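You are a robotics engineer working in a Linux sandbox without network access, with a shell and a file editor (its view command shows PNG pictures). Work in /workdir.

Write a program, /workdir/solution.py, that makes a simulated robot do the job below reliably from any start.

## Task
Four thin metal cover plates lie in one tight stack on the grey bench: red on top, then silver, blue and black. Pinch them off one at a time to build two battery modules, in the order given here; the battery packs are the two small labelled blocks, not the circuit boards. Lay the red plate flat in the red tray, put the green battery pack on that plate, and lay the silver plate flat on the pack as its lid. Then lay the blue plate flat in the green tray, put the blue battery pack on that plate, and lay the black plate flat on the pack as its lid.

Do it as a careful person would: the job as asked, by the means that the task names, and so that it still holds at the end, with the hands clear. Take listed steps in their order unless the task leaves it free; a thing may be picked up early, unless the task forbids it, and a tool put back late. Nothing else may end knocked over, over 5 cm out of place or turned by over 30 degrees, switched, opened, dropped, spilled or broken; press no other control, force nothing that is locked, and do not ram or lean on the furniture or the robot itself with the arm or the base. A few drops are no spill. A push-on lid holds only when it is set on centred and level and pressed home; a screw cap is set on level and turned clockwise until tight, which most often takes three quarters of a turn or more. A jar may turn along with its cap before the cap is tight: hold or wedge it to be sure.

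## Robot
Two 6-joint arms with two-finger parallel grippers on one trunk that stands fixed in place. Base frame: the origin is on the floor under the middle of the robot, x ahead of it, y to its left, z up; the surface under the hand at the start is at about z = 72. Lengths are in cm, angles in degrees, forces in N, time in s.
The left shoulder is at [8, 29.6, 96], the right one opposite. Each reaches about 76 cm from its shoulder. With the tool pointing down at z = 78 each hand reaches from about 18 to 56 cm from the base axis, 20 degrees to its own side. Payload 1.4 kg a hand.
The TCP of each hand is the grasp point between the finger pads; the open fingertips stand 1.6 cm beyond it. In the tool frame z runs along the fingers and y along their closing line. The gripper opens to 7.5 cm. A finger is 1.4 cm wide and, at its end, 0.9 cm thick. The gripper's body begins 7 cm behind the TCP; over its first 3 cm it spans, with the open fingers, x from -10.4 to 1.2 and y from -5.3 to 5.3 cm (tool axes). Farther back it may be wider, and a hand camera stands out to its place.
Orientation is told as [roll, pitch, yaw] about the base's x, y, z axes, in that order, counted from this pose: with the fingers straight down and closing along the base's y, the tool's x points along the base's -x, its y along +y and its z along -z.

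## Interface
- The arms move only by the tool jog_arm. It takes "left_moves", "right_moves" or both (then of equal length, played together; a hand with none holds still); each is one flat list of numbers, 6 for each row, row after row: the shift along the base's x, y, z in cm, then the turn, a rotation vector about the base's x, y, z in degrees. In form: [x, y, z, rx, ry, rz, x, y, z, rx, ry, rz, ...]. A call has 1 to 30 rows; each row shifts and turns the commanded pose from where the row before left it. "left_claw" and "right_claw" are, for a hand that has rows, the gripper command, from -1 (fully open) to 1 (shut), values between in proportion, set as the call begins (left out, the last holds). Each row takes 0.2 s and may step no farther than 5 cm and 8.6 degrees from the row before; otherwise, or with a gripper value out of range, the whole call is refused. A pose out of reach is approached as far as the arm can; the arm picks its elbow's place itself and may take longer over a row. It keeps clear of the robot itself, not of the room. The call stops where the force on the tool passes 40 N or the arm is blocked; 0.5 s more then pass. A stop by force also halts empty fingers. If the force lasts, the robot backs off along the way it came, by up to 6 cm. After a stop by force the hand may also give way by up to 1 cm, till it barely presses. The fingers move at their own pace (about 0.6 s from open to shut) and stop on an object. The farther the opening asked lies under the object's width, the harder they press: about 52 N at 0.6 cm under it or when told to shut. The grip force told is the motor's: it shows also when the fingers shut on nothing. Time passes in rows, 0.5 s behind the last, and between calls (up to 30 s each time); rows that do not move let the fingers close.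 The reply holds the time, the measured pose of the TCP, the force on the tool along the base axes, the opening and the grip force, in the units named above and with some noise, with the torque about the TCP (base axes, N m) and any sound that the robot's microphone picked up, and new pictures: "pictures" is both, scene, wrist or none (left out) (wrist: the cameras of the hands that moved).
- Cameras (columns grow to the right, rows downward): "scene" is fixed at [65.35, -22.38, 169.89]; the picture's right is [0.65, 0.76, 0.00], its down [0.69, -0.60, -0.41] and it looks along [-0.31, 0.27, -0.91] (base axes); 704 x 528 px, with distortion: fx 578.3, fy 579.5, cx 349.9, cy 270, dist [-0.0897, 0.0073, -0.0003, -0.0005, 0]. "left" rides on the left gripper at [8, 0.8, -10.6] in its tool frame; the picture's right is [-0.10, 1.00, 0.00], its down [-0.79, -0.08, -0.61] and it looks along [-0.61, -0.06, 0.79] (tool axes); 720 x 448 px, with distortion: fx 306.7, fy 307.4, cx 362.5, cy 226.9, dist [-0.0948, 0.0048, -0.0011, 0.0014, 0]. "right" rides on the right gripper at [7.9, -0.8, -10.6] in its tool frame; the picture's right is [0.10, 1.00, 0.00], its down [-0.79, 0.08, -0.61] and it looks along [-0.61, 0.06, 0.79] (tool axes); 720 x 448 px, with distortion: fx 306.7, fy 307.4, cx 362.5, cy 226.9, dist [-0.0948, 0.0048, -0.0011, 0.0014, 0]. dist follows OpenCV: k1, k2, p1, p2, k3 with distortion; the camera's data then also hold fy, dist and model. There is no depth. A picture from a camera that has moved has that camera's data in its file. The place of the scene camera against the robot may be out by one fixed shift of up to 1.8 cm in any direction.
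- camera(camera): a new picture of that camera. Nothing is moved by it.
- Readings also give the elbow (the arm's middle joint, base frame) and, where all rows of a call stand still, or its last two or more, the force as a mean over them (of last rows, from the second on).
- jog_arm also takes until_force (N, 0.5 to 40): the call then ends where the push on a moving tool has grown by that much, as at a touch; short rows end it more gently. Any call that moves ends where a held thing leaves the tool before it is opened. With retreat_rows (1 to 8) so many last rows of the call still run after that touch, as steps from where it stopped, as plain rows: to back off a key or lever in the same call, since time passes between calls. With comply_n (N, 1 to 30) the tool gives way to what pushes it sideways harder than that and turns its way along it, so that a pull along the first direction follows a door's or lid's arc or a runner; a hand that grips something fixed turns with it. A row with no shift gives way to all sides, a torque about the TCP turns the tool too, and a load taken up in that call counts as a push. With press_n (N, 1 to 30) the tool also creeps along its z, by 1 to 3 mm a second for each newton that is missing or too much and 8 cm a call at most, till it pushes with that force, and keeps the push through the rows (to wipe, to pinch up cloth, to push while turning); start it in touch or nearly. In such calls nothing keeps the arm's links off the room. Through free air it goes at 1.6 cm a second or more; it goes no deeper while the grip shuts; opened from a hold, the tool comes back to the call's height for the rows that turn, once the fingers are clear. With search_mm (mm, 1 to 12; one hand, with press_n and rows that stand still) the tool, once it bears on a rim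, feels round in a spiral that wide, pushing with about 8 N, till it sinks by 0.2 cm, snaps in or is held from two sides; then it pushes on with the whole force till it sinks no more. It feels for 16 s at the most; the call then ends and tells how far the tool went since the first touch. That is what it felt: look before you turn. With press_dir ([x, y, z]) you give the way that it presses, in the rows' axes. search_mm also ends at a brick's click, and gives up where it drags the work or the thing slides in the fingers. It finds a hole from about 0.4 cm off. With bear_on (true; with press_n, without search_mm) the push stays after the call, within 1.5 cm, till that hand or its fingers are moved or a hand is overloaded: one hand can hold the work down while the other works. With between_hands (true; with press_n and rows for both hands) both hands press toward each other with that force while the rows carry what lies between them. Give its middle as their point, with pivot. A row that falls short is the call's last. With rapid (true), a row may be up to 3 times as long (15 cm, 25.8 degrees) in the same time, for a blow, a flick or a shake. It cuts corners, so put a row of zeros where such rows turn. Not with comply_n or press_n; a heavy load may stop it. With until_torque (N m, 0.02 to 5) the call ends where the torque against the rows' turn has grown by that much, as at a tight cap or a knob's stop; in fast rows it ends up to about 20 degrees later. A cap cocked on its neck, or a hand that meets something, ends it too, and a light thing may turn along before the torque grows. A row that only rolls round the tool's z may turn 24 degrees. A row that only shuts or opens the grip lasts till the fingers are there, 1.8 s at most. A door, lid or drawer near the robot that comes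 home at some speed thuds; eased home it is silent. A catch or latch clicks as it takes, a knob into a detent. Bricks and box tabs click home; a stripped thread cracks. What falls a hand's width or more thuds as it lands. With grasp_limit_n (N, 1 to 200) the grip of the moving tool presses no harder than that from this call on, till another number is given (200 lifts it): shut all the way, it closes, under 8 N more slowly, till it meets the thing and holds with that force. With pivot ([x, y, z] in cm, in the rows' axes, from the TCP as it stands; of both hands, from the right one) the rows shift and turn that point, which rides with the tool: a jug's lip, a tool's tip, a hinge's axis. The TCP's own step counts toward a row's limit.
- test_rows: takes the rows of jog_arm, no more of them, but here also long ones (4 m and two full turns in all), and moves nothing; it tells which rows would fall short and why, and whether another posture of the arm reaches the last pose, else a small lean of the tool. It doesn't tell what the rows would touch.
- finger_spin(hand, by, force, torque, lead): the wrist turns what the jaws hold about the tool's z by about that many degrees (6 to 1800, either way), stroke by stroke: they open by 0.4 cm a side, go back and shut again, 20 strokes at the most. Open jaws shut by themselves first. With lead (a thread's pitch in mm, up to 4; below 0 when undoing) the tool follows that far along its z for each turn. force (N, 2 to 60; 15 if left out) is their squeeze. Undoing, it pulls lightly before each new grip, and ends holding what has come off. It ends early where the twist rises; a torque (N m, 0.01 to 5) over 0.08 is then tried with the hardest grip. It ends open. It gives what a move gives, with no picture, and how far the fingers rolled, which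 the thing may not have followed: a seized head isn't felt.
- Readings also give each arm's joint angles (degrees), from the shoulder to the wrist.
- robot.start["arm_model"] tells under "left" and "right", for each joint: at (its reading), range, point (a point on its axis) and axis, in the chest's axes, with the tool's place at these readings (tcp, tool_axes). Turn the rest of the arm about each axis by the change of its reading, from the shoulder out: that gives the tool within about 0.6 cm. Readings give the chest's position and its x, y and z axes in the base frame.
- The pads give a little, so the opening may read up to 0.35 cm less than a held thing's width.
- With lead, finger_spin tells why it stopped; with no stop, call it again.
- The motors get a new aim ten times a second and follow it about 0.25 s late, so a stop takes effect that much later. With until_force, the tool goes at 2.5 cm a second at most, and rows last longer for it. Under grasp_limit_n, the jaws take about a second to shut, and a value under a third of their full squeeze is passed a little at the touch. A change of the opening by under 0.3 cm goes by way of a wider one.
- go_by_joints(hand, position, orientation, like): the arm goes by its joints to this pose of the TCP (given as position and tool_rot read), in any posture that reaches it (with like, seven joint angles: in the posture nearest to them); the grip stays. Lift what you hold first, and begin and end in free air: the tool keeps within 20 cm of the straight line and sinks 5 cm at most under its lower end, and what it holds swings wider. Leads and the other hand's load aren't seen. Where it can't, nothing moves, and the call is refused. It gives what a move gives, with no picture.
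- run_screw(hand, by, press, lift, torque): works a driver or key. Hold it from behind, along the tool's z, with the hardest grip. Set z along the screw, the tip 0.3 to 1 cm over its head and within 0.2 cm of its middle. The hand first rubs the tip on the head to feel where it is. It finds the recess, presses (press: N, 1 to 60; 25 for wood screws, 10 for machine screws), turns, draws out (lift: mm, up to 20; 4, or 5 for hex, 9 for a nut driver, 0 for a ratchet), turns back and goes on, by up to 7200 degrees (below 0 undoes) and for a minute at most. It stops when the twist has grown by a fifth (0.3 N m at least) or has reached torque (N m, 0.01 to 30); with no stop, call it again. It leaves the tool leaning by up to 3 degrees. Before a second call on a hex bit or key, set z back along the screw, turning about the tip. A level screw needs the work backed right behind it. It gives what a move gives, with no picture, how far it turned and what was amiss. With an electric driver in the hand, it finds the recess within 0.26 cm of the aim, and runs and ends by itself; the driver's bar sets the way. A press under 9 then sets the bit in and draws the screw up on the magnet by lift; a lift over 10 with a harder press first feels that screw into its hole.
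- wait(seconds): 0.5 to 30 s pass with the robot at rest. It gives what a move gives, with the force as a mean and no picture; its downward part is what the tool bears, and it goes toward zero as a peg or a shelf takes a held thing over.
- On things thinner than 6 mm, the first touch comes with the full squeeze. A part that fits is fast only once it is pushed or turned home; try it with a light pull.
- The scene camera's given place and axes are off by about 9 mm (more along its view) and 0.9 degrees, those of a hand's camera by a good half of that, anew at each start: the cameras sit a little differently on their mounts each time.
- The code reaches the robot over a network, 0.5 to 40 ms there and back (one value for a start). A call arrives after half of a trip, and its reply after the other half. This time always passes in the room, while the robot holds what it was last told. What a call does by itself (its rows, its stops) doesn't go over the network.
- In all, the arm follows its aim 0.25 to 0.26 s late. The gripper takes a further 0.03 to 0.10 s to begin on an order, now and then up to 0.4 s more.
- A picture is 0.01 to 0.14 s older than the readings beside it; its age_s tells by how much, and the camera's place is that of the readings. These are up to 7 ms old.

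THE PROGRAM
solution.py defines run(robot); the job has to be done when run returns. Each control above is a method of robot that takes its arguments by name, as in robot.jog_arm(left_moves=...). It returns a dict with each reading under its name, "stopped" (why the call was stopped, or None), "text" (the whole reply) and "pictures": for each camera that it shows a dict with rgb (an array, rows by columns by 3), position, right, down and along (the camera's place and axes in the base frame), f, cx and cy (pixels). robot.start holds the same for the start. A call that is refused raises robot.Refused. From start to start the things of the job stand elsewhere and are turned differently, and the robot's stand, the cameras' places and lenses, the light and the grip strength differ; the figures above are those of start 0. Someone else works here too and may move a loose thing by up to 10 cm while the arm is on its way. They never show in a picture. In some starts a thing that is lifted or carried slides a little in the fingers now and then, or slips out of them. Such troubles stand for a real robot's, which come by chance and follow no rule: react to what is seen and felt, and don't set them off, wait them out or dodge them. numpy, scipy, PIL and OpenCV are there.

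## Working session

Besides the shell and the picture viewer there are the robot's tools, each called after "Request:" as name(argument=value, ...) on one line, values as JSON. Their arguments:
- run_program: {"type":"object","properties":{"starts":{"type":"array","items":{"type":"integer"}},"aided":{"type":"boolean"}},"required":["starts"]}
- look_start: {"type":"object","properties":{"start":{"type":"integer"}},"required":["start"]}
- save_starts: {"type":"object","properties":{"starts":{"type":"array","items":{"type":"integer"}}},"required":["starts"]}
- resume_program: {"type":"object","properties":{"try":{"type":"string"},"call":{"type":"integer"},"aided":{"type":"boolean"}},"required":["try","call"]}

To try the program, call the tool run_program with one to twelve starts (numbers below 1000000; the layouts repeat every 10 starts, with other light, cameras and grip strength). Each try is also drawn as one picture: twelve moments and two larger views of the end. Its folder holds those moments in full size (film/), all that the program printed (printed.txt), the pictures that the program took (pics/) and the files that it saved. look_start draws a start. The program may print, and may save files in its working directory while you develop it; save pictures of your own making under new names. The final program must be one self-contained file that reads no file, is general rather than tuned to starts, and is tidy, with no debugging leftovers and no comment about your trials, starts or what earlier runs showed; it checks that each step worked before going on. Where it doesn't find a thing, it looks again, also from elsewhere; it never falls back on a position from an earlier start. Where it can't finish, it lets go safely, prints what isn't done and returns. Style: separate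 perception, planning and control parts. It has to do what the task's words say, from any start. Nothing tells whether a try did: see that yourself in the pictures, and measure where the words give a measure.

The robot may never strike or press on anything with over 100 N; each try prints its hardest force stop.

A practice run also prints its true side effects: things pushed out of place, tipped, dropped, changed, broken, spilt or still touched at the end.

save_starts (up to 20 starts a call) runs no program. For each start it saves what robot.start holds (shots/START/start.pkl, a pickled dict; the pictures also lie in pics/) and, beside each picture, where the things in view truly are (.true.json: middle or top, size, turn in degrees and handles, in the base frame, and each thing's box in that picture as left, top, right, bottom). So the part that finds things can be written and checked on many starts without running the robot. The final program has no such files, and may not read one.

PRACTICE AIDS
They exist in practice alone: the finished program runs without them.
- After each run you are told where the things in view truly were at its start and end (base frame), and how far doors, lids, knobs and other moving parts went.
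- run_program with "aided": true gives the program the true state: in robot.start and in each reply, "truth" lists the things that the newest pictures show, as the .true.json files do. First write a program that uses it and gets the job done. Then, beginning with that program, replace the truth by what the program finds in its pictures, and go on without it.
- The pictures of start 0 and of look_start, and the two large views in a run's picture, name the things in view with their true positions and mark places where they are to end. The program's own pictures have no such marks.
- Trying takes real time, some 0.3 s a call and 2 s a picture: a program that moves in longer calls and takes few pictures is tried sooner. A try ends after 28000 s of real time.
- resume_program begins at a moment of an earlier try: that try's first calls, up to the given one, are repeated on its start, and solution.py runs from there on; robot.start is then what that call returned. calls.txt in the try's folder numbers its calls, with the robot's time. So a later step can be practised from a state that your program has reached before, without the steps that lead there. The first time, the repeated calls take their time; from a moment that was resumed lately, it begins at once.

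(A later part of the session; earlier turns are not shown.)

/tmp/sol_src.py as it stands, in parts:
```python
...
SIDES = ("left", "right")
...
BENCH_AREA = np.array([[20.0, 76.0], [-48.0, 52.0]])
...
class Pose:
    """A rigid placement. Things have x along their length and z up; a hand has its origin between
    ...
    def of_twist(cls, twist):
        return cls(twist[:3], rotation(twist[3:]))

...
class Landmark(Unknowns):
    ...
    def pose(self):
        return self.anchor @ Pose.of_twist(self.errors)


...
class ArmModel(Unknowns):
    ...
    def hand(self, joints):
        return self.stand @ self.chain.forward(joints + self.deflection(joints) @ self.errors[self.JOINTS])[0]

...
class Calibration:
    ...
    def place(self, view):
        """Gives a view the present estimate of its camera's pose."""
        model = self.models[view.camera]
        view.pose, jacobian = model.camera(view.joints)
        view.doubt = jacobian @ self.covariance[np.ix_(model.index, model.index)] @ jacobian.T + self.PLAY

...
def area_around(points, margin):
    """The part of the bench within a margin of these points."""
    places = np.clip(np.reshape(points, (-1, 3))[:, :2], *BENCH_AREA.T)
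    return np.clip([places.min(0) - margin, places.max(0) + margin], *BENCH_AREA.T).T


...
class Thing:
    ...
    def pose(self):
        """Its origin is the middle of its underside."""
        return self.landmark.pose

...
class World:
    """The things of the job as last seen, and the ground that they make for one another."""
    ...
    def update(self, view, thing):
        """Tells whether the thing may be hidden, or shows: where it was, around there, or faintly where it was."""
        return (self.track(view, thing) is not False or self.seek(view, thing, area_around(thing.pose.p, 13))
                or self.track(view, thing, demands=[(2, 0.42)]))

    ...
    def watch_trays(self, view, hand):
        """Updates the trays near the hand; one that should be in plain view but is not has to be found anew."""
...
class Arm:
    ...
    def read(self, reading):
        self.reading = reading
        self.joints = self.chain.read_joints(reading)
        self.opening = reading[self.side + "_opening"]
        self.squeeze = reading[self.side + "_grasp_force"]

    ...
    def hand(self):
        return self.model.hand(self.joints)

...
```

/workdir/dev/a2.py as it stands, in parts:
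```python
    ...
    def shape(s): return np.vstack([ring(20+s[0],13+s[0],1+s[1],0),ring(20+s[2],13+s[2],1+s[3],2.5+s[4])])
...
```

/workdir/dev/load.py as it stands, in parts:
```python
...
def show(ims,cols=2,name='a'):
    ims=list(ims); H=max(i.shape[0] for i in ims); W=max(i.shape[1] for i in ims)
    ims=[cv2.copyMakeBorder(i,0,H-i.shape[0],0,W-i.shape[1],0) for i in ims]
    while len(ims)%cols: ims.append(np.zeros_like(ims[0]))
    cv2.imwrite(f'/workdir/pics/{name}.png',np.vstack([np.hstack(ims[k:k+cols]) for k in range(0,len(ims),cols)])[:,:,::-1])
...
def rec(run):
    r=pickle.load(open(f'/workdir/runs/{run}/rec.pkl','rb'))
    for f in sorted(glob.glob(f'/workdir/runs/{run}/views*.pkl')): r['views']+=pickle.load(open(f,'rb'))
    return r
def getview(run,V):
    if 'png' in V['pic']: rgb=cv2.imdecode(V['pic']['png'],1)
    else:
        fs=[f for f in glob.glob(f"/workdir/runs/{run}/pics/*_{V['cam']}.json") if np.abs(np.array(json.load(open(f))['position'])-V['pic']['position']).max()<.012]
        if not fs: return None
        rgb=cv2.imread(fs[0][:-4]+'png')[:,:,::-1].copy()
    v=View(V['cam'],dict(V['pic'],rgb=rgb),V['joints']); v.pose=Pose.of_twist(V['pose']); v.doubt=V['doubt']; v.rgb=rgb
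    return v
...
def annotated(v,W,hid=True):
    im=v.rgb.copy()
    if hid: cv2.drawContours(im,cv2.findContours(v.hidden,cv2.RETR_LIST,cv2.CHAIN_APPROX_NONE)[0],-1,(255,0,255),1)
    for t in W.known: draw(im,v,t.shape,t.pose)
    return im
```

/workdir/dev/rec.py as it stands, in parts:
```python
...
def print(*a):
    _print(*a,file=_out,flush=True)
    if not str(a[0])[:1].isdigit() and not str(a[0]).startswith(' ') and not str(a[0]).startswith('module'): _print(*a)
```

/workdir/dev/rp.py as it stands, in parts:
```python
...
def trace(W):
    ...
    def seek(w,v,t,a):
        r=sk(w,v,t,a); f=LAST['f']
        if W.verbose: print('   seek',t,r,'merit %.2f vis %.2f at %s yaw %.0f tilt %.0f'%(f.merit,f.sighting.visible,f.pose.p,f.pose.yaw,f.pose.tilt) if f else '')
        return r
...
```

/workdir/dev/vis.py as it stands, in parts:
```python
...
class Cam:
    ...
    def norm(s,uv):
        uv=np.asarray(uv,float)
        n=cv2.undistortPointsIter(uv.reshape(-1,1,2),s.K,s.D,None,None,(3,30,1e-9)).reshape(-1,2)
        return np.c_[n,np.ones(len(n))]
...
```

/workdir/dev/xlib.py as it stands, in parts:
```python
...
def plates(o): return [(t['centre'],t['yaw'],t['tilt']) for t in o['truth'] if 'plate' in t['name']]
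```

```bash
cd /workdir; cat src/80_handling.py src/90_job.py
```

```text
@dataclass
class Load:
    """What a hand holds, how, and where it came from."""

    thing: Thing
    grip: Grip
    origin: Pose


class Worker:
    """Looks at things, takes them and sets them down, with one arm at a time."""

    PARKED = {"left": Pose.level(30, 48, BENCH_Z + 18, 30), "right": Pose.level(30, -48, BENCH_Z + 18, -30)}

    def __init__(self, robot, world, planner):
        self.robot, self.world, self.planner = robot, world, planner
        self.arms = {side: Arm(robot, world.calibration.models[side]) for side in SIDES}
        self.tip_errors = {side: [] for side in SIDES}
        self.deeper = 0.0
        self.arm = self.load = None

    def get_ready(self):
        """Parks both arms."""
        for arm in self.arms.values():
            self.arm = arm
            self.park()

    def rise(self):
        """Brings the working hand into free air, and its commanded pose in order."""
        if self.arm.hand.p[2] < CARRY_Z - 0.6:
            self.arm.lift(CARRY_Z + 1 - self.arm.hand.p[2])
        if self.arm.adrift:
            self.arm.anchor()

    def go(self, side, hand):
        """Brings a hand there over the top of all things, with the other arm out of the way."""
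        arm = self.arms[side]
        if self.arm is not arm:
            self.park()
        self.arm = arm
        self.rise()
        shunned = [thing.pose.p for thing in self.world.known if self.load and thing.shape is not TRAY]
        arm.follow(self.planner.route(side, arm.joints, arm.joints_for(hand), shunned))

    def park(self):
        if self.arm:
            self.go(self.arm.side, self.PARKED[self.arm.side])
            self.arm = None

    def survey(self):
        """The scene camera's view, with both arms out of it."""
        self.park()
        view = View("scene", self.robot.camera(camera="scene")["pictures"]["scene"])
        self.world.calibration.place(view)
        return view

    def look(self):
        """The working hand's view, made true by the trays in it."""
        arm = self.arm
        view = View(arm.side, self.robot.camera(camera=arm.side)["pictures"][arm.side], arm.joints)
        self.world.calibration.place(view)
        solids = hand_solids(arm.opening)
        if self.load:
            solids.append(self.load.grip.holding.inverse @ self.load.thing.shape.body)
        view = view.behind([arm.hand @ solid for solid in solids], 7)
        self.world.watch_trays(view, arm.hand)
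        return view

    def sight(self, thing):
        """Brings the thing's pose up to date; one that is not about where it was has to be found anew."""
        before = thing.pose
        seen = self.world.update(self.look(), thing)
        change = before.step_to(thing.pose)
        if not seen or np.linalg.norm(change[:3]) > 1.5 or np.linalg.norm(change[3:]) > 10:
            thing.whereabouts = area_around(thing.pose.p, 4 if seen else 11)
            if before.distance(thing.pose) > 1.5:
                self.planner.tried[thing].clear()
            raise Setback(f"{thing} is not where it was")

    def tip_error(self):
        """By how much the hand is taken to be higher than it is, as far as it has been felt."""
        return np.median(self.tip_errors[self.arm.side] or [-0.1])

    def approach(self, thing, side, offset, opening):
        """Comes down, looking, to just over a pose in the thing's axes."""
        hand = thing.pose @ offset
        self.go(side, hand.raised(max(CARRY_Z + 1.5 - hand.p[2], 3.5)))
        self.planner.tried[thing].append((side, offset))
        self.arm.set_opening(opening)
        self.sight(thing)
        self.arm.slide((thing.pose @ offset).raised(2.5))
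        self.sight(thing)

    def touch(self, thing, tip, hand, error):
        """Sets one fingertip on the thing; returns a measure of how high over its top the tip is taken to be."""
        arm = self.arm
        arm.set_opening(2 * abs(tip[1]))
        goal = (thing.pose @ hand).raised(error)
        arm.slide(goal.raised(1.2), goal.raised(0.1))
        give, joints = arm.feel_down(), arm.joints
        arm.lift(1.2)
        return lambda: (thing.pose.inverse @ arm.model.hand(joints) @ tip)[2] + give - thing.shape.size[2]

    def felt_pose(self, plate, grip):
        """The pose for closing on the plate, made true by touching its face with each finger."""
        right, left = self.planner.touches(plate, grip)
        right_error = self.touch(plate, *right, self.tip_error())
        left_error = self.touch(plate, *left, right_error())
        if abs(right_error() - self.tip_error()) > 0.25:
            right_error = self.touch(plate, *right, right_error())
        self.arm.set_opening(plate.shape.opening)
        self.sight(plate)
        slope, error = np.polyfit([right[0][1], left[0][1]], [right_error(), left_error()], 1)
        if abs(slope) > 0.07:
            raise Setback(f"{plate} does not feel as it looks")
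        self.tip_errors[self.arm.side].append(error)
        return plate.pose @ grip.closing.raised(error) @ Pose(R=attitude(0, 0, np.degrees(slope)))

    def pinch(self, plate, grip):
        """Closes the fingers on the edges of a plate, above whatever it lies on. If the hand drifts up
        or down as they close, it starts over and allows for that."""
        arm, stacked, allowance = self.arm, self.world.plate_under(plate), 0.0
        goal = self.felt_pose(plate, grip).raised(-self.deeper if stacked else -0.02)
        for tolerance in (0.06, 0.06, 0.08, 0.12):
            arm.land(goal.raised(allowance), higher=0.035, lower=0.03 if stacked else 0.1)
            arm.set_opening(plate.shape.size[1] - 0.3)
            drift = arm.hand.p[2] - goal.p[2]
            if not arm.holds:
                self.deeper = min(self.deeper + 0.02 * bool(stacked), 0.06)
                break
            if drift < tolerance + 0.01 and (drift > -tolerance or not stacked):
                return True
            allowance = np.clip(allowance - 0.6 * drift, -0.05, 0.05)
            arm.set_opening(plate.shape.opening)
        return False

    def clasp(self, thing, grip):
        """Closes the fingers on the sides of a thing that leaves room for them."""
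        arm = self.arm
        if not self.tip_errors[arm.side] and len(self.world.firm_spots(thing, thing.pose)):
            error = self.touch(thing, *self.planner.touches(thing, grip)[0], self.tip_error())
            arm.set_opening(thing.shape.opening)
            self.sight(thing)
            self.tip_errors[arm.side].append(error())
        play = 0.17 if thing.shape is PLATE else 0.3
        arm.land((thing.pose @ grip.closing).raised(self.tip_error()), higher=play, lower=play)
        arm.set_opening(thing.shape.size[1] - 0.5)
        return abs(arm.opening - thing.shape.size[1]) < 0.45

    def left_behind(self, plate, thoroughly):
        """Whether the plate that lay under the load still shows in its place or, at a thorough look, near it."""
        if self.world.face_shows(self.look(), plate):
            return True
        if thoroughly:
            self.go(self.arm.side, self.planner.standoff(self.arm.side, self.arm.hand.raised(1), 6.5))
        return thoroughly and self.world.seek(self.look(), plate, area_around(plate.pose.p, 9))

    def take(self, thing, grip):
        """Grips the thing and lifts it, and it alone, to the carrying height."""
        self.approach(thing, grip.side, grip.closing, thing.shape.opening)
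        arm, under = self.arm, self.world.plate_under(thing)
        if not (self.pinch(thing, grip) if grip.shallow else self.clasp(thing, grip)) or not arm.holds:
            raise Setback(f"the fingers did not close well on {thing}")
        origin = thing.pose
        along, _, up = origin.inverse @ arm.hand.p - grip.closing.p
        holding = grip.holding.shifted([along, 0, up])
        self.load = Load(thing, replace(grip, holding=holding, spin=arm.joints[5]), origin)
        self.world.lift(thing)
        arm.lift(max(CARRY_Z - origin.p[2], 1.5) + 4 * np.sin(np.radians(origin.tilt)))
        if under and grip.shallow and not self.left_behind(under, thoroughly=len(self.planner.tried[thing]) > 1):
            self.deeper = max(self.deeper - 0.02, -0.06)
            raise Setback(f"{under} did not stay behind")
        self.planner.tried[thing].clear()

    def over(self, goal):
        """The hand's poses with the load at the carrying height over a goal, and at that goal."""
        cost, goal = self.planner.facing(self.load.grip, goal)
        if np.isinf(cost):
            raise Setback(f"the place for {self.load.thing} is out of reach")
        hand = goal @ self.load.grip.holding
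        return hand.raised(max(CARRY_Z - goal.p[2], 1.5)), hand

    def preview(self, under, offset, grip):
        """Looks at what is to bear a thing, from where the hand will hide it as it brings that."""
        self.go(grip.side, (self.planner.facing(grip, under.pose @ offset)[1] @ grip.holding).raised(4.5))
        self.arm.set_opening(FULL_OPENING)
        self.sight(under)

    def carry(self, under, offset):
        """Brings the load up to its place on another thing, following that if it has been moved."""
        for sideways in (0, 6.5, -6.5):
            before, side = under.pose, self.arm.side
            self.go(side, self.planner.standoff(side, self.over(before @ offset)[0], sideways))
            view = self.look()
            if (under.shape is TRAY or self.world.update(view, under)) and before.distance(under.pose) < 2.5:
                return
        under.whereabouts = area_around(under.pose.p, 11)
        raise Setback(f"{under} is not where it was")

    def lower(self, goal):
        """Lowers the load at a goal until it is borne."""
        arm = self.arm
        above, hand = self.over(goal)
        if above.distance(arm.hand) > 9 or np.linalg.norm(arm.hand.step_to(above)[3:]) > 20:
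            self.go(arm.side, above)
        arm.slide(above, hand.raised(1.0))
        arm.slide(hand.raised(0.1))
        arm.feel_down()
        arm.relax()

    def set_down(self, goal):
        """Lays the load at a goal, lets go, and looks how it lies."""
        arm, thing = self.arm, self.load.thing
        self.lower(goal)
        self.world.put(thing, self.world.rest(thing, arm.hand @ self.load.grip.holding.inverse))
        self.let_go()
        arm.lift(4.5)
        arm.set_opening(FULL_OPENING)
        self.sight(thing)

    def tip_over(self, goal):
        """Sets the load on one edge and draws the fingers off along its faces, so that it settles flat."""
        self.lower(goal)
        self.load.thing.whereabouts = area_around(self.arm.hand.p, 4.5)
        self.let_go()
        self.arm.slide(self.arm.hand @ Pose().raised(3.5))

    def let_go(self):
        self.arm.set_opening(self.load.thing.shape.size[1] + (0.6 if self.load.grip.shallow else 1.2))
        self.load = None

    def drag(self, thing, side, offset, end):
        """Slides the thing, by the fingertips on its top, to where it can be gripped."""
        self.approach(thing, side, offset, 0.6)
        arm, start = self.arm, (thing.pose @ offset).raised(self.tip_error())
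        arm.slide(start.raised(0.2))
        arm.feel_down()
        if arm.hand.p[2] > start.p[2] + 0.55:
            raise Setback(f"the fingers did not get down to {thing}")
        thing.whereabouts = area_around(end.p, 4)
        arm.rub((end @ offset).p - (thing.pose @ offset).p)
        arm.lift(5)
        self.planner.tried[thing].clear()

    def recover(self):
        """Frees the hand after a setback: a load goes back whence it came, a lost one is noted."""
        arm, load = self.arm, self.load
        if load and arm.holds:
            try:
                self.rise()
                self.set_down(load.origin)
            except Setback as setback:
                print(setback)
        if self.load:
            load.thing.whereabouts = area_around(arm.hand.p, 9.5)
            self.let_go()
        elif arm and arm.hand.p[2] < CARRY_Z - 0.6:
            arm.set_opening(min(arm.opening + 1.2, FULL_OPENING))


# ---------------------------------------------------------------------------
# The job
# ---------------------------------------------------------------------------

class Job:
    """Works on the first step that is not done, again and again, until all are seen to be done."""

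    PATIENCE = 24
    CALIBRATION_LOOKS = ((14, -75, 0), (11, -30, 25), (11, 0, 0), (9, 45, 0), (9, 90, 0))

    def __init__(self, robot):
        self.world = World(robot.start)
        self.planner = Planner(self.world)
        self.worker = Worker(robot, self.world, self.planner)
        trays, packs, plates = self.world.trays, self.world.packs, self.world.plates
        self.modules = [(trays["red"], plates["red"], packs["green"], plates["silver"]),
                        (trays["green"], plates["blue"], packs["blue"], plates["black"])]
        self.steps = [step for module in self.modules for step in zip(module[1:], module)]
        self.uncalibrated, self.drags, self.stuck = list(SIDES), Counter(), set()

    def open_steps(self):
        return [(thing, under) for thing, under in self.steps
                if not (thing.known and under.known and self.world.in_place(thing, under))]

    def calibrate(self, side):
        """Looks at the tray on the arm's side from several postures."""
        sign = 1 if side == "left" else -1
        tray = max(self.world.trays.values(), key=lambda tray: sign * tray.pose.p[1])
        for height, turn, lean in self.CALIBRATION_LOOKS:
            hand = self.planner.viewpoint(side, tray.pose.p, height, sign * turn, lean)
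            if hand:
                self.worker.go(side, hand)
                self.worker.look()
        self.uncalibrated.remove(side)

    def confirm(self, thing):
        """Looks at the thing and its neighbours from close by; it counts as lost if it does not show."""
        side = "left" if thing.pose.p[1] > 0 else "right"
        for turn in (0, 60, -60):
            hand = self.planner.viewpoint(side, thing.pose.p, 9, turn)
            if hand:
                self.worker.go(side, hand)
                view = self.worker.look()
                if self.world.update(view, thing):
                    self.world.review(view, thing)
                    return True
        thing.whereabouts = area_around(thing.pose.p, 11)
        return False

    def searches(self, area):
        """Views, and the areas to search in them: first where a thing is likeliest, then everywhere."""
        for part in (BENCH_AREA,) if area is BENCH_AREA else (area, BENCH_AREA):
            if part is BENCH_AREA:
                yield self.worker.survey(), part
            for side, hand in self.planner.sweep(part):
                self.worker.go(side, hand)
                self.worker.arm.set_opening(FULL_OPENING)
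                yield self.worker.look(), overlap(part, area_around(hand.p, 20))

    def find(self, thing):
        if not any(self.world.seek(view, thing, area) and self.confirm(thing)
                   for view, area in self.searches(thing.whereabouts)):
            raise Lost(f"{thing} is nowhere to be seen")

    def set_aside(self, thing, grips, onward=None):
        """Lays the thing on a bare spot of the bench: out of the way, or within reach of a goal."""
        near = thing.pose.p if onward is None else (thing.pose.p + onward.p) / 2
        spot, grip = self.planner.spare_place(self.worker.survey(), thing, grips, near, onward)
        if spot is None:
            raise Setback(f"there is no spare place for {thing}")
        self.take(thing, grip)
        if thing.shape is PACK_ON_SIDE:
            self.worker.tip_over(spot)
        else:
            self.worker.set_down(spot)

    def place_on(self, under, thing, grips):
        """Where the thing belongs, in the axes of what is to bear it."""
        if under.shape is not TRAY:
            return Pose().raised(under.shape.size[2])
        later = next(module[2:] for module in self.modules if module[0] is under)
        parts = [(thing, grips)] + [(part, self.planner.grips(part, part.pose)) for part in later if part.known]
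        place = self.planner.module_place(under, parts)
        if place is None:
            raise Setback(f"there is no room in {under}")
        return under.pose.inverse @ place

    def take(self, thing, grip):
        self.worker.take(thing, grip)
        self.drags[thing] = 0
        self.stuck.discard(thing)

    def drag(self, view, thing, shunned=None):
        """Slides the thing away from a pose, or else to where it can be gripped; tells whether it could."""
        plan = self.planner.drag(view, thing, shunned)
        if plan:
            self.drags[thing] += 1
            self.worker.drag(thing, *plan)
            if thing.stacked_on and self.confirm(thing.stacked_on[-1]):
                thing.stacked_on = ()
        return bool(plan)

    def make_room(self, view, thing):
        """Takes or drags a neighbour away from a thing that is stuck; tells whether it could."""
        for other in self.world.neighbours(thing):
            load, grips = set(self.world.load(other)), self.planner.grips(other, other.pose)
            self.stuck.add(thing)
            if not load and grips and grips[0].cost < 5:
                self.set_aside(other, grips)
                return True
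            if load <= {thing} and self.drag(view, other, thing.pose):
                return True
        return False

    def loosen(self, thing, grips):
        """Moves a thing that is hard to grip, or what hems it in; tells whether it did either."""
        misses = len(self.planner.tried[thing]) * (0.5 if thing.stacked_on else 1.3)
        hardship = misses + min((grip.risk for grip in grips), default=np.inf)
        perched = thing.pose.p[2] > BENCH_Z + 2
        if hardship < 2.8 + 2 * self.drags[thing] + 3.5 * perched:
            return False
        view = self.worker.survey()
        if self.drag(view, thing):
            return True
        if hardship > 8 and (self.make_room(view, thing) or self.drag(view, thing, thing.pose)):
            return True
        if not grips:
            raise Setback(f"there is no way to take {thing}")
        return False

    def work_on(self, thing, under):
        """Makes one move toward laying the thing on the other."""
        in_the_way = self.stuck.union(self.world.load(thing), self.world.load(under)) - {thing}
        moved = max(in_the_way, key=lambda other: other.layer, default=thing)
        grips = self.planner.grips(moved, moved.pose)
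        if self.loosen(moved, grips):
            return
        if in_the_way or moved.shape is PACK_ON_SIDE:
            self.set_aside(moved, grips)
            return
        offset = self.place_on(under, thing, grips)
        grip = self.planner.transfer(grips, under.pose @ offset, self.planner.RELAY_COST + grips[0].cost)[1]
        if grip is None:
            self.set_aside(thing, grips, under.pose @ offset)
            return
        if under.shape is not TRAY:
            self.worker.preview(under, offset, grip)
            self.check_next(thing, under)
        self.take(thing, grip)
        self.worker.carry(under, offset)
        self.check_next(thing, under)
        self.worker.set_down(under.pose @ offset)

    def check_next(self, thing, under):
        if self.open_steps()[0] != (thing, under):
            raise Setback(f"{under} is not in its place")

    def advance(self):
        """Does the next thing that there is to do; tells whether the job is seen to be done."""
        lost = [thing for thing in [*self.world.trays.values(), *(step[0] for step in self.steps)] if not thing.known]
        if self.uncalibrated and not any(thing.shape is TRAY for thing in lost):
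            self.calibrate(self.uncalibrated[0])
        elif lost:
            self.find(lost[0])
        elif self.open_steps():
            self.work_on(*self.open_steps()[0])
        else:
            return all([self.confirm(module[-1]) for module in self.modules]) and not self.open_steps()
        return False

    def begin(self):
        self.worker.get_ready()
        view = self.worker.survey()
        for thing in [*self.world.trays.values(), *self.world.packs.values(), self.world.plates["red"]]:
            self.world.seek(view, thing, BENCH_AREA)

    def attempt(self, action):
        """Frees the hand and tries an action; a setback is only told, as the next look shows what it has left."""
        try:
            self.worker.recover()
            return action()
        except Setback as setback:
            print(setback)
            return None

    def run(self):
        fewest_open, patience = len(self.steps), self.PATIENCE
        try:
            self.attempt(self.begin)
            while patience and not self.attempt(self.advance):
                patience = self.PATIENCE if len(self.open_steps()) < fewest_open else patience - 1
                fewest_open = min(fewest_open, len(self.open_steps()))
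        except Exception as reason:
            print(f"The job cannot go on: {reason}.")
        self.attempt(self.worker.park)
        for thing, under in self.open_steps():
            print(f"Not done: {thing} on {under}.")


def run(robot):
    Job(robot).run()
```

```bash
cd /workdir; cat dev/rec.py dev/hook.py dev/near.py dev/load.py dev/rp.py dev/q1.py dev/lg.sh dev/sv.py dev/ed.py
```

```text
# ---- dev recorder ----
import pickle, time as _time
np.set_printoptions(precision=2, suppress=True, linewidth=200)
class Rec:
    def __init__(s, robot):
        s.r=robot; s.start=robot.start; s.Refused=robot.Refused; s.n=0; s.log=[]; s.views=[]; s.truth={}; s.t=0; s.note(robot.start)
    def note(s,o):
        if o.get('truth'): s.truth=o['truth']
        s.t=o.get('time_s',s.t)
    def __getattr__(s, name):
        def call(*a,**k):
            o=getattr(s.r,name)(*a,**k); s.n+=1; s.note(o)
            s.log.append((name,k,{a:b for a,b in o.items() if a!='pictures'}))
            if o.get('stopped'): print('   STOP',s.n,o['stopped'])
            for c,p in (o.get('pictures') or {}).items(): s.pic=dict({a:b for a,b in p.items() if a!='rgb'},png=cv2.imencode('.png',p['rgb'])[1])
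            return o
        return call
    def save(s):
        st={k:v for k,v in s.start.items() if k!='pictures'}; st['pictures']={c:{a:b for a,b in p.items() if a!='rgb'} for c,p in s.start['pictures'].items()}
        pickle.dump(dict(start=st,log=s.log,views=[]),open('rec.pkl','wb'))
        for k in range(0,len(s.views),50): pickle.dump(s.views[k:k+50],open('views%02d.pkl'%(k//50),'wb'))
_out=open('out.txt','w'); _print=print
def print(*a):
    _print(*a,file=_out,flush=True)
    if not str(a[0])[:1].isdigit() and not str(a[0]).startswith(' ') and not str(a[0]).startswith('module'): _print(*a)


# ---- dev hooks ----
def _truth_of(rec,thing,pose):
    key={'tray':'tray','pack':'battery pack','plate':'plate'}[thing.shape.name]
    c=[t for t in (rec.truth or []) if key in t['name'] and 'yaw' in t]
    if not c: return ''
    mid=pose@[0,0,thing.shape.size[2]/2]; t=min(c,key=lambda t:np.linalg.norm((t['centre']-mid)*[1,1,3]))
    return 'err %s yaw %.0f tilt %.0f/%.0f'%(mid-t['centre'],wrapped(pose.yaw-t['yaw']-90*(thing.shape is PACK),180),pose.tilt,t['tilt'])
def _wrap(cls,name,after=None,before=None):
    f=getattr(cls,name)
    def g(self,*a,**k):
        if before: before(self,*a,**k)
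        t=_time.process_time(); r=f(self,*a,**k)
        if after: after(self,r,_time.process_time()-t,*a,**k)
        return r
    setattr(cls,name,g)
R=None; LAST={}
def _keep(w,view,dt):
    arm=w.arm if view.camera!='scene' else None
    R.views.append(dict(n=R.n,cam=view.camera,pic=R.pic,joints=view.joints,opening=arm.opening if arm else None,pose=view.pose.twist,doubt=view.doubt,hand=arm.hand.twist if arm else None,hidden=cv2.imencode('.png',view.hidden)[1],
        held=str(w.load.thing) if w.load else None,side=[str(t) for t in w.world.known if t.shape is PACK_ON_SIDE],things={str(t):(t.pose.twist,t.layer,len(t.stacked_on)) for t in w.world.known},truth=R.truth))
    print('  look v%d %s n%d t%.0f cpu %.1f'%(len(R.views)-1,view.camera,R.n,R.t,dt))
_wrap(World,'watch_trays',before=lambda w,v,h:LAST.__setitem__('view',v))
_look=Worker.look
def _look2(w):
    t=_time.process_time()
    try: return _look(w)
    finally: _keep(w,LAST['view'],_time.process_time()-t)
Worker.look=_look2
_wrap(Worker,'survey',_keep)
_fo=fit_outline
def fit_outline(*a):
    LAST['s']=_fo(*a); return LAST['s']
def _tr(w,r,dt,view,thing,**k):
    s=LAST.get('s')
    if r is None and thing.shape is TRAY: return
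    if r and thing.shape is TRAY and s.support>.8: return
    print('    track',thing,r,'vis %.2f sup %.2f sur %.0f'%(s.visible,s.support,s.surprise) if s and r is not None else '',_truth_of(R,thing,thing.pose))
_wrap(World,'track',_tr)
def _bf(w,r,dt,v,t,g): LAST['f']=r; LAST['sh']=t.shape
_wrap(World,'best_fit',_bf)
def _sk(w,r,dt,view,thing,area):
    f=LAST['f']; print('    seek',thing,'SIDE' if r and thing.shape is PACK_ON_SIDE else '',r,'cpu %.1f'%dt,'merit %.2f vis %.2f at %s'%(f.merit,f.sighting.visible,f.pose.p) if f else '',_truth_of(R,thing,thing.pose) if r else '')
_wrap(World,'seek',_sk)
_wrap(Worker,'take',before=lambda w,t,g:print(' TAKE',t,'n%d t%.0f'%(R.n,R.t),g.side,'shallow' if g.shallow else 'deep','risk %.1f strain %.1f'%(g.risk,g.strain),g.closing.twist))
_wrap(Worker,'drag',before=lambda w,t,s,o,e:print('DRAG',t,'n%d'%R.n,t.pose.p,'tilt %.0f'%t.pose.tilt,'to',e.p))
_wrap(Planner,'drag',lambda p,r,dt,v,t,sh:print('  dragplan',t,'away' if sh else '',' cpu %.1f'%dt,r and (r[0],r[1].twist)))
_wrap(Job,'set_aside',before=lambda j,t,g,o=None:print('ASIDE',t,o is not None))
_wrap(Job,'find',before=lambda j,t:print(' FIND',t,'n%d'%R.n,t.whereabouts.ravel()))
_wrap(Planner,'module_place',lambda p,r,dt,tray,parts:print('  module cpu %.1f'%dt,r and (tray.pose.inverse@r).twist))
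def _ff(w,r,dt,plate,grip): LAST['face']=r; print('  felt %.2f deeper %.2f'%(w.tip_errors[w.arm.side][-1],w.deeper),((plate.pose@grip.closing).inverse@r).twist)
_wrap(Worker,'felt_pose',_ff)
_wrap(Arm,'feel_down',lambda a,r,dt:print('    give %.2f'%r))
_wrap(Planner,'spare_place',lambda p,r,dt,*a:print('  spare cpu %.1f'%dt,r[0] and r[0].twist))
_wrap(Worker,'pinch',lambda w,r,dt,p,g:print('  pinch',r,'n%d t%.0f'%(R.n,R.t),(LAST['face'].inverse@w.arm.hand).twist,w.arm.opening,w.arm.squeeze))
_wrap(Worker,'clasp',lambda w,r,dt,p,g:print('  clasp',r,'n%d t%.0f'%(R.n,R.t),((p.pose@g.closing).inverse@w.arm.hand).twist,w.arm.opening,w.arm.squeeze))
_wrap(Worker,'tip_over',before=lambda w,g:print('TIP OVER n%d'%R.n,g.twist))
_wrap(Arm,'set_opening',lambda a,r,dt,o:abs(o-4.7)<.01 and 'face' in LAST and print('    shut',(LAST['face'].inverse@a.hand).p,a.opening,a.squeeze))
def _sd(w,goal): LAST['goal']=goal; LAST['thing']=w.load.thing; LAST['hand']=w.over(goal)[1]
_wrap(Worker,'set_down',lambda w,r,dt,goal:print('  RESULT',LAST['thing'],(goal.inverse@LAST['thing'].pose).twist),_sd)
_wrap(Worker,'let_go',before=lambda w:print('  let go n%d t%.0f'%(R.n,R.t),(LAST['hand'].inverse@w.arm.hand).twist if 'hand' in LAST else ''))
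def run(robot):
    global R
    R=Rec(robot)
    try: Job(R).run()
    finally:
        R.save(); print('end n%d t%.0f cpu %.0f'%(R.n,R.t,_time.process_time()))


# ---- dev: forced drops next to the goal ----
_NEAR=dict(rng=None,count=Counter())
_carry=Worker.carry
def _carry2(w,under,offset):
    if _NEAR['rng'] is None: _NEAR['rng']=np.random.default_rng(int(R.start['pictures']['scene']['rgb'].sum()))
    rng=_NEAR['rng']; th=w.load.thing; arm=w.arm
    p={'pack':0.85,'tray':0.3,'plate':0.3}[under.shape.name]
    _NEAR['count'][th]+=1
    if _NEAR['count'][th]==1 and rng.random()<p:
        _carry(w,under,offset)
        for _ in range(60):
            loc=Pose.level(rng.uniform(-5,5),rng.choice([-1,1])*rng.uniform(2.2,5),0,rng.normal(0,20))
            g=under.pose@offset@loc
            if g.p[0]>27 and w.planner.facing(w.load.grip,g)[0]<2.5: break
        w.go(arm.side,w.over(g)[0])
        arm.send([arm.aim],**{arm.side+'_claw':1-2*(th.shape.size[1]+2.0)/7.5})
        raise Setback('FORCED DROP of %s at n%d %s'%(th,R.n,loc.twist))
    return _carry(w,under,offset)
Worker.carry=_carry2
import glob,pickle,os,json,sys
import numpy as np, cv2
np.set_printoptions(precision=2,suppress=True,linewidth=200)
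SRC=''.join(open(f).read() for f in sorted(glob.glob('/workdir/src/[0-9]*.py')))
open('/tmp/sol_src.py','w').write(SRC)
exec(compile(SRC,'/tmp/sol_src.py','exec'))
def shot(s): return pickle.load(open(f'/workdir/shots/{s}/start.pkl','rb'))
def show(ims,cols=2,name='a'):
    ims=list(ims); H=max(i.shape[0] for i in ims); W=max(i.shape[1] for i in ims)
    ims=[cv2.copyMakeBorder(i,0,H-i.shape[0],0,W-i.shape[1],0) for i in ims]
    while len(ims)%cols: ims.append(np.zeros_like(ims[0]))
    cv2.imwrite(f'/workdir/pics/{name}.png',np.vstack([np.hstack(ims[k:k+cols]) for k in range(0,len(ims),cols)])[:,:,::-1])
def draw(im,v,shape,pose,col=(255,255,0)):
    for c,_ in shape.contours:
        for p in outline(v,pose,c)[1]:
            if 0<=p[0]<im.shape[1]-1 and 0<=p[1]<im.shape[0]-1: im[int(p[1]+.5),int(p[0]+.5)]=col
def rec(run):
    r=pickle.load(open(f'/workdir/runs/{run}/rec.pkl','rb'))
    for f in sorted(glob.glob(f'/workdir/runs/{run}/views*.pkl')): r['views']+=pickle.load(open(f,'rb'))
    return r
def getview(run,V):
    if 'png' in V['pic']: rgb=cv2.imdecode(V['pic']['png'],1)
    else:
        fs=[f for f in glob.glob(f"/workdir/runs/{run}/pics/*_{V['cam']}.json") if np.abs(np.array(json.load(open(f))['position'])-V['pic']['position']).max()<.012]
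        if not fs: return None
        rgb=cv2.imread(fs[0][:-4]+'png')[:,:,::-1].copy()
    v=View(V['cam'],dict(V['pic'],rgb=rgb),V['joints']); v.pose=Pose.of_twist(V['pose']); v.doubt=V['doubt']; v.rgb=rgb
    return v
def crop(v,p,half=80,size=280,im=None):
    c=v.project(np.array(p)); return cv2.resize(cv2.getRectSubPix(v.rgb if im is None else im,(2*half,2*half),(float(c[0]),float(c[1]))),(size,size),interpolation=cv2.INTER_CUBIC)
def world_of(r,V):
    st=dict(r['start']); W=World(st)
    for t in W.things:
        if str(t) in V['things']:
            if str(t) in V.get('side',()): t.shape=PACK_ON_SIDE
            tw,layer,ns=V['things'][str(t)]; W.put(t,Pose.of_twist(tw)); t.layer=layer
            if not ns: t.stacked_on=()
    return W
def gv(run,r,i):
    V=r['views'][i]; v=getview(run,V)
    if 'hidden' in V: v.hidden=cv2.imdecode(V['hidden'],0)
    return v,world_of(r,V),V
def annotated(v,W,hid=True):
    im=v.rgb.copy()
    if hid: cv2.drawContours(im,cv2.findContours(v.hidden,cv2.RETR_LIST,cv2.CHAIN_APPROX_NONE)[0],-1,(255,0,255),1)
    for t in W.known: draw(im,v,t.shape,t.pose)
    return im
exec(open('/workdir/dev/load.py').read())
def pic(f):
    d=json.load(open(f)); d['rgb']=cv2.imread(f[:-4]+'png')[:,:,::-1].copy(); return d
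def replay_start(run,ref):
    st=rec(ref)['start']
    return st
def views_of(run,st):
    chains={s:Chain(st,s) for s in SIDES}
    mounts={s:chains[s].read_hand(st).inverse@reported_pose(st['pictures'][s]) for s in SIDES}
    for f in sorted(glob.glob(f'/workdir/runs/{run}/pics/*.json')):
        n,cam=os.path.basename(f)[:-5].split('_')[:2]
        if n=='000' or 'true' in cam: continue
        p=pic(f); j=None
        if cam!='scene': j=chains[cam].inverse(reported_pose(p)@mounts[cam].inverse)
        yield int(n),View(cam,p,j),p['rgb']
def trace(W):
    import functools
    G=globals(); LAST={}
    fo=G['fit_outline']
    def f2(*a):
        LAST['s']=fo(*a); return LAST['s']
    G['fit_outline']=f2
    tr,sk,bf=World.track,World.seek,World.best_fit
    def track(w,v,t,**k):
        r=tr(w,v,t,**k); s=LAST.get('s')
        if r is not None and not (r and s.support>.8 and t.shape is TRAY) and W.verbose: print('   track',t,r,'vis %.2f sup %.2f sur %.0f'%(s.visible,s.support,s.surprise) if s else '',t.pose.p,'yaw %.0f tilt %.0f'%(t.pose.yaw,t.pose.tilt))
        return r
    def best(w,v,t,g):
        LAST['f']=bf(w,v,t,g); return LAST['f']
    def seek(w,v,t,a):
        r=sk(w,v,t,a); f=LAST['f']
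        if W.verbose: print('   seek',t,r,'merit %.2f vis %.2f at %s yaw %.0f tilt %.0f'%(f.merit,f.sighting.visible,f.pose.p,f.pose.yaw,f.pose.tilt) if f else '')
        return r
    World.track,World.seek,World.best_fit=track,seek,best
    W.verbose=True
exec(open('/workdir/dev/rp.py').read())
run='026_start206'; st=shot(206); W=World(st); trace(W); W.verbose=False
ims=[]
for n,v,rgb in views_of(run,st):
    W.calibration.place(v)
    if v.camera=='scene':
        if n<10:
            for t in W.trays.values(): W.seek(v,t,BENCH_AREA)
        continue
    if 40<n<400 and n%2: continue
    hand=W.calibration.models[v.camera].hand(v.joints)
    op=0.6 if n in (474,485,496,507,518,529,540,542) else 7.5
    v=v.behind([hand@s for s in hand_solids(op)],7)
    W.watch_trays(v,hand)
    if n==415:
        pl=W.plates['blue']; pl.stacked_on=(); pl.layer=10; pk=W.packs['blue']; pk.layer=11
        print(W.seek(v,pk,area_around(W.trays['green'].pose.p,12)),pk.pose.p)
        bl=W.plates['black']; bl.layer=12
    if n==421 or n==418:
        W.put(pl,Pose.level(*pk.pose.p[:2],72.4,pk.pose.yaw)); W.put(pk,Pose.level(*pk.pose.p[:2],72.6,pk.pose.yaw))
    if n>=454:
        W.verbose=True; print(n)
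        print('  pack',W.track(v,pk),pk.pose.p)
        if not bl.known: W.seek(v,bl,area_around(np.array([49.7,-16.5,72]),8))
        else:
            if not W.update(v,bl): print('  LOST')
        if bl.known: ims.append(crop(v,bl.pose.p,110,380,annotated(type('V',(),dict(rgb=rgb,hidden=v.hidden,pose=v.pose,project=v.project,focal=v.focal))(),W)))
        if n>=490: break
show(ims,4)
#!/bin/bash
# lg.sh RUN from-regex [lines]
grep -v 'give\|module cpu' /workdir/runs/$1/out.txt | awk '/^  look/{v=$2; next} {print v, $0}' | awk '!/track .* True vis .* sup (0\.9|1\.0)/ || /tilt [1-9]/' | grep -v 'track the .* tray True' | awk -v p="$2" '$0~p{f=1} f' | head -${3:-60} | cut -c1-150
exec(open('/workdir/dev/load.py').read())
run=sys.argv[1]; r=rec(run); ims=[]
for i in sys.argv[2:]:
    v,W,V=gv(run,r,int(i.rstrip('r'))); im=v.rgb.copy() if i.endswith('r') else annotated(v,W); cv2.putText(im,i,(5,20),0,.7,(255,255,0),2); ims.append(im)
show(ims,2 if len(ims)>1 else 1)
def sub(p,*pairs):
    p='/workdir/src/'+p; s=open(p).read()
    for a,b in zip(pairs[::2],pairs[1::2]):
        assert s.count(a)==1,(p,a,s.count(a)); s=s.replace(a,b)
    open(p,'w').write(s)
def between(p,a,b,new):
    p='/workdir/src/'+p; s=open(p).read()
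    assert s.count(a)==1,(p,a,s.count(a)); i=s.index(a); j=s.index(b,i+1) if b else len(s)
    open(p,'w').write(s[:i]+new+s[j:])
```

```bash
cd /workdir; ls runs/038_start216 | head; cut -c1-200 runs/038_start216/printed.txt | head -120
```

```text
calls.txt
film
film.png
out.txt
pics
printed.txt
rec.pkl
solution.py
views00.pkl
views01.pkl
the red plate is not where it was
the green pack is not where it was
the green pack is not where it was
the green pack is not where it was
the green pack is not where it was
the green pack is not where it was
the green pack is not where it was
the green pack is not where it was
the red plate is not where it was
DRAG the green pack n273 [41.83  7.75 72.6 ] tilt 0 to [43.74  9.36 72.4 ]
ASIDE the green pack False
the red plate is not where it was
the green pack is not where it was
Not done: the silver plate on the green pack.
Not done: the blue plate on the green tray.
Not done: the blue pack on the blue plate.
Not done: the black plate on the blue pack.
end n354 t1008 cpu 327
```

```bash
cd /workdir; cut -c1-170 runs/038_start216/out.txt | head -70
```

```text
  look v0 scene n5 t9 cpu 0.1
    seek the red tray  True cpu 0.5 merit 1.00 vis 1.00 at [45.07  9.72 72.  ] err [0.97 1.   0.05] yaw -0 tilt 0/0
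    seek the green tray  True cpu 0.5 merit 1.00 vis 1.00 at [ 47.92 -11.66  72.  ] err [0.57 0.77 0.05] yaw -0 tilt 0/0
    seek the green pack  True cpu 9.8 merit 0.80 vis 1.00 at [34.66 30.15 72.  ] err [ 0.69  0.94 -0.  ] yaw 0 tilt 0/0
    seek the blue pack  True cpu 3.6 merit 0.99 vis 1.00 at [60.98 14.65 72.  ] err [0.8  0.68 0.  ] yaw 1 tilt 0/0
    seek the red plate  True cpu 6.1 merit 1.05 vis 1.00 at [ 44.68 -26.34  72.6 ] err [0.76 0.68 0.  ] yaw -0 tilt 0/0
  look v1 left n7 t36 cpu 0.2
  look v2 left n9 t39 cpu 0.2
  look v3 left n11 t45 cpu 0.2
  look v4 left n13 t50 cpu 0.2
  look v5 left n15 t53 cpu 0.1
    track the red tray True vis 0.72 sup 0.74 sur 1 err [0.81 0.28 0.05] yaw -0 tilt 0/0
    track the green tray False vis 0.65 sup 0.47 sur 10 err [0.83 0.29 0.05] yaw -0 tilt 0/0
    seek the green tray  True cpu 0.5 merit 0.85 vis 0.58 at [ 46.53 -13.24  72.  ] err [-0.87 -0.2   0.05] yaw 0 tilt 0/0
  look v6 right n18 t64 cpu 0.9
    track the red tray False vis 0.90 sup 0.49 sur 5 err [1.   0.48 0.05] yaw 0 tilt 0/0
    seek the red tray  True cpu 0.4 merit 0.83 vis 0.90 at [42.33  7.1  72.  ] err [-0.96 -1.02  0.05] yaw -1 tilt 0/0
  look v7 right n20 t68 cpu 0.6
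  look v8 right n22 t74 cpu 0.2
  look v9 right n24 t80 cpu 0.2
  look v10 right n26 t85 cpu 0.2
  module cpu 2.0 [ -2.    0.    0.4  -0.   -0.  105. ]
 TAKE the red plate n26 t85 right shallow risk 0.6 strain 0.0 [  0.    0.    0.1   0.    0.  180. ]
  look v11 right n29 t92 cpu 0.1
    track the red plate True vis 0.89 sup 1.00 sur 14 err [-0.57  0.38  0.  ] yaw 0 tilt 0/0
  look v12 right n31 t95 cpu 0.1
    track the red plate True vis 1.00 sup 1.00 sur 1 err [-0.66  0.35 -0.  ] yaw 0 tilt 0/0
    give 0.03
    give 0.02
    give 0.02
  look v13 right n49 t118 cpu 0.1
    track the red plate True vis 0.84 sup 1.00 sur 1 err [-0.67  0.37 -0.  ] yaw 0 tilt 0/0
  felt -0.59 deeper 0.00 [ 0.    0.   -0.59 -0.43  0.   -0.  ]
    shut [ 0.06 -0.09 -0.02] 4.92 21.0
  pinch True n52 t124 [ 0.06 -0.09 -0.02 -0.07  0.05 -0.01] 4.92 21.0
  look v14 right n55 t128 cpu 0.1
  look v15 right n57 t132 cpu 0.3
    give 0.02
  let go n61 t139 [ 0.23  0.05 -0.01  0.02 -0.21 -0.07]
  look v16 right n66 t145 cpu 0.2
    track the red plate True vis 1.00 sup 1.00 sur 1 err [-1.05  0.32 -0.  ] yaw 0 tilt 0/0
  RESULT the red plate [-0.29 -0.02 -0.01 -0.06  0.02 -0.44]
    track the red tray False vis 0.86 sup 0.51 sur 4 err [-1.01  0.4   0.06] yaw 1 tilt 0/0
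    seek the red tray  True cpu 0.5 merit 0.92 vis 0.85 at [43.59  8.91 72.  ] err [0.5  0.93 0.05] yaw -0 tilt 0/0
  look v17 left n70 t158 cpu 0.7
    track the red plate True vis 1.00 sup 1.00 sur 3 err [ 0.46  0.89 -0.02] yaw -1 tilt 0/0
the red plate is not where it was
 FIND the red plate n70 [37.96 45.96  3.89 11.89]
    track the green tray False vis 0.79 sup 0.48 sur 11 err [-0.93  0.31  0.05] yaw 1 tilt 0/0
    seek the green tray  True cpu 0.5 merit 0.93 vis 0.78 at [ 47.84 -11.33  72.  ] err [0.63 0.97 0.05] yaw 0 tilt 0/0
  look v18 left n73 t163 cpu 1.0
    seek the red plate  True cpu 1.2 merit 1.00 vis 1.00 at [42.14  7.99 72.4 ] err [ 0.62  1.01 -0.  ] yaw -0 tilt 0/0
  look v19 left n75 t168 cpu 0.4
    track the red plate True vis 1.00 sup 1.00 sur 2 err [ 0.62  0.99 -0.  ] yaw -0 tilt 0/0
  look v20 left n78 t174 cpu 0.2
    track the red plate True vis 1.00 sup 1.00 sur 2 err [ 0.59  0.95 -0.01] yaw -0 tilt 0/0
 TAKE the green pack n78 t174 left deep risk 0.0 strain 0.0 [  0.    0.    0.6   0.    0.  180. ]
  look v21 left n81 t178 cpu 0.1
    track the green pack True vis 1.00 sup 0.98 sur 1 err [ 0.51  1.06 -0.  ] yaw 1 tilt 0/0
  look v22 left n83 t181 cpu 0.1
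    track the green pack True vis 1.00 sup 0.98 sur 1 err [ 0.51  1.06 -0.  ] yaw 1 tilt 0/0
    give 0.06
  look v23 left n90 t189 cpu 0.1
    track the green pack True vis 1.00 sup 0.99 sur 1 err [ 0.51  1.01 -0.  ] yaw 1 tilt 0/0
  clasp True n93 t196 [ 0.01  0.02  0.2  -0.04  0.1   0.04] 3.72 38.9
  look v24 left n97 t204 cpu 0.5
    track the red plate True vis 0.51 sup 1.00 sur 0 err [ 0.58  0.95 -0.01] yaw -0 tilt 0/0
    give 0.02
  let go n101 t211 [-0.1  -0.14 -0.13 -0.21  0.26  0.17]
  look v25 left n106 t216 cpu 0.4
```

```bash
cd /workdir; cat > dev/s1.py <<'EOF'
exec(open('/workdir/dev/rp.py').read())
run=sys.argv[1]; N=int(sys.argv[2]); r=rec(run); W=World(r['start']); trace(W)
def err(W,V,t):
    key={'tray':'tray','pack':'battery pack','plate':'plate'}[t.shape.name]
    c=[x for x in (V['truth'] or []) if key in x['name'] and 'yaw' in x]
    if not c: return None
    mid=t.pose@[0,0,t.shape.size[2]/2]; x=min(c,key=lambda x:np.linalg.norm((x['centre']-mid)*[1,1,3])); return mid-x['centre']
ims=[]
for i,V in enumerate(r['views'][:N]):
    v=getview(run,V); v.hidden=cv2.imdecode(V['hidden'],0); W.calibration.place(v); print('v',i,v.camera)
    if v.camera=='scene':
        if i==0:
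            for t in W.trays.values(): W.seek(v,t,BENCH_AREA)
            for t in [*W.packs.values(),W.plates['red']]: W.seek(v,t,area_around(Pose.of_twist(r['views'][1]['things'][str(t)][0]).p,5))
        continue
    if i==6: ims.append(annotated(v,W))
    W.watch_trays(v,W.calibration.models[v.camera].hand(v.joints))
    if i==6: ims.append(annotated(v,W))
    if i in (11,12,13): W.update(v,W.plates['red'])
    print('    ',*[(t.colour,err(W,V,t)[:2]) for t in [*W.trays.values(),W.plates['red']] if err(W,V,t) is not None])
for s in SIDES: print(s,W.calibration.models[s].errors)
print(W.calibration.models['scene'].errors)
show(ims)
EOF
python3 dev/s1.py 038_start216 14
```

```text
v 0 scene
   seek the red tray True merit 1.00 vis 1.00 at [45.07  9.72 72.  ] yaw 19 tilt 0
   seek the green tray True merit 1.00 vis 1.00 at [ 47.92 -11.66  72.  ] yaw 176 tilt 0
   seek the green pack True merit 0.80 vis 1.00 at [34.66 30.14 72.  ] yaw 133 tilt 0
   seek the blue pack True merit 0.99 vis 1.00 at [60.98 14.64 72.  ] yaw 60 tilt 0
   seek the red plate True merit 1.05 vis 1.00 at [ 44.68 -26.35  72.6 ] yaw 90 tilt 0
v 1 left
     ('red', array([ 0.58, -0.02])) ('green', array([ 0.51, -0.03])) ('red', array([ 0.54, -0.08]))
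v 2 left
     ('red', array([0.31, 0.04])) ('green', array([0.31, 0.05])) ('red', array([ 0.39, -0.01]))
v 3 left
     ('red', array([0.27, 0.22])) ('green', array([0.22, 0.21])) ('red', array([0.29, 0.15]))
v 4 left
     ('red', array([0.27, 0.1 ])) ('green', array([0.25, 0.08])) ('red', array([0.33, 0.03]))
v 5 left
     ('red', array([ 0.26, -0.  ])) ('green', array([0.24, 0.  ])) ('red', array([ 0.34, -0.05]))
v 6 right
   track the red tray True vis 0.72 sup 0.74 sur 1 [44.11  8.38 72.  ] yaw 19 tilt 0
   track the green tray False vis 0.65 sup 0.47 sur 10 [ 48.04 -12.    72.  ] yaw 176 tilt 0
   seek the green tray True merit 0.85 vis 0.58 at [ 46.53 -13.22  72.  ] yaw -4 tilt 0
     ('red', array([1.  , 0.49])) ('green', array([-0.87, -0.19])) ('red', array([1.15, 0.41]))
v 7 right
   track the red tray False vis 0.90 sup 0.49 sur 5 [44.3   8.59 72.  ] yaw 19 tilt 0
   seek the red tray True merit 0.83 vis 0.90 at [42.33  7.1  72.  ] yaw 18 tilt 0
     ('red', array([-1.12, -0.31])) ('green', array([-1.18, -0.22])) ('red', array([0.86, 0.42]))
v 8 right
     ('red', array([-1.26, -0.17])) ('green', array([-1.23, -0.12])) ('red', array([0.85, 0.48]))
v 9 right
     ('red', array([-1.29, -0.14])) ('green', array([-1.27, -0.11])) ('red', array([0.8 , 0.48]))
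v 10 right
     ('red', array([-1.29, -0.14])) ('green', array([-1.28, -0.11])) ('red', array([0.79, 0.48]))
v 11 right
   track the red plate True vis 0.89 sup 1.00 sur 14 [ 43.43 -26.62  72.6 ] yaw 90 tilt 0
     ('red', array([-1.12,  0.16])) ('green', array([-0.9 ,  0.22])) ('red', array([-0.57,  0.38]))
v 12 right
   track the red plate True vis 1.00 sup 1.00 sur 1 [ 43.34 -26.65  72.6 ] yaw 90 tilt 0
     ('red', array([-1.14,  0.14])) ('green', array([-0.93,  0.2 ])) ('red', array([-0.66,  0.35]))
v 13 right
   track the red plate True vis 0.84 sup 1.00 sur 1 [ 43.33 -26.63  72.6 ] yaw 90 tilt 0
     ('red', array([-1.15,  0.14])) ('green', array([-0.94,  0.2 ])) ('red', array([-0.67,  0.37]))
left [-0.13 -0.28  1.03 -0.44 -0.98  1.35 -0.04 -0.38 -0.23  1.14  0.9   0.39  0.38  0.07  0.21 -0.42 -0.13 -0.5   0.04 -0.36 -0.15]
right [ 0.24  0.41 -0.11  0.36 -2.06  1.76 -0.14 -0.03  0.05 -0.45 -0.81 -0.72 -0.19 -0.69  0.35  0.59 -0.16  0.14  0.06  0.15 -0.07]
[-0.11  0.48  1.06 -0.5  -0.27  0.12]
```

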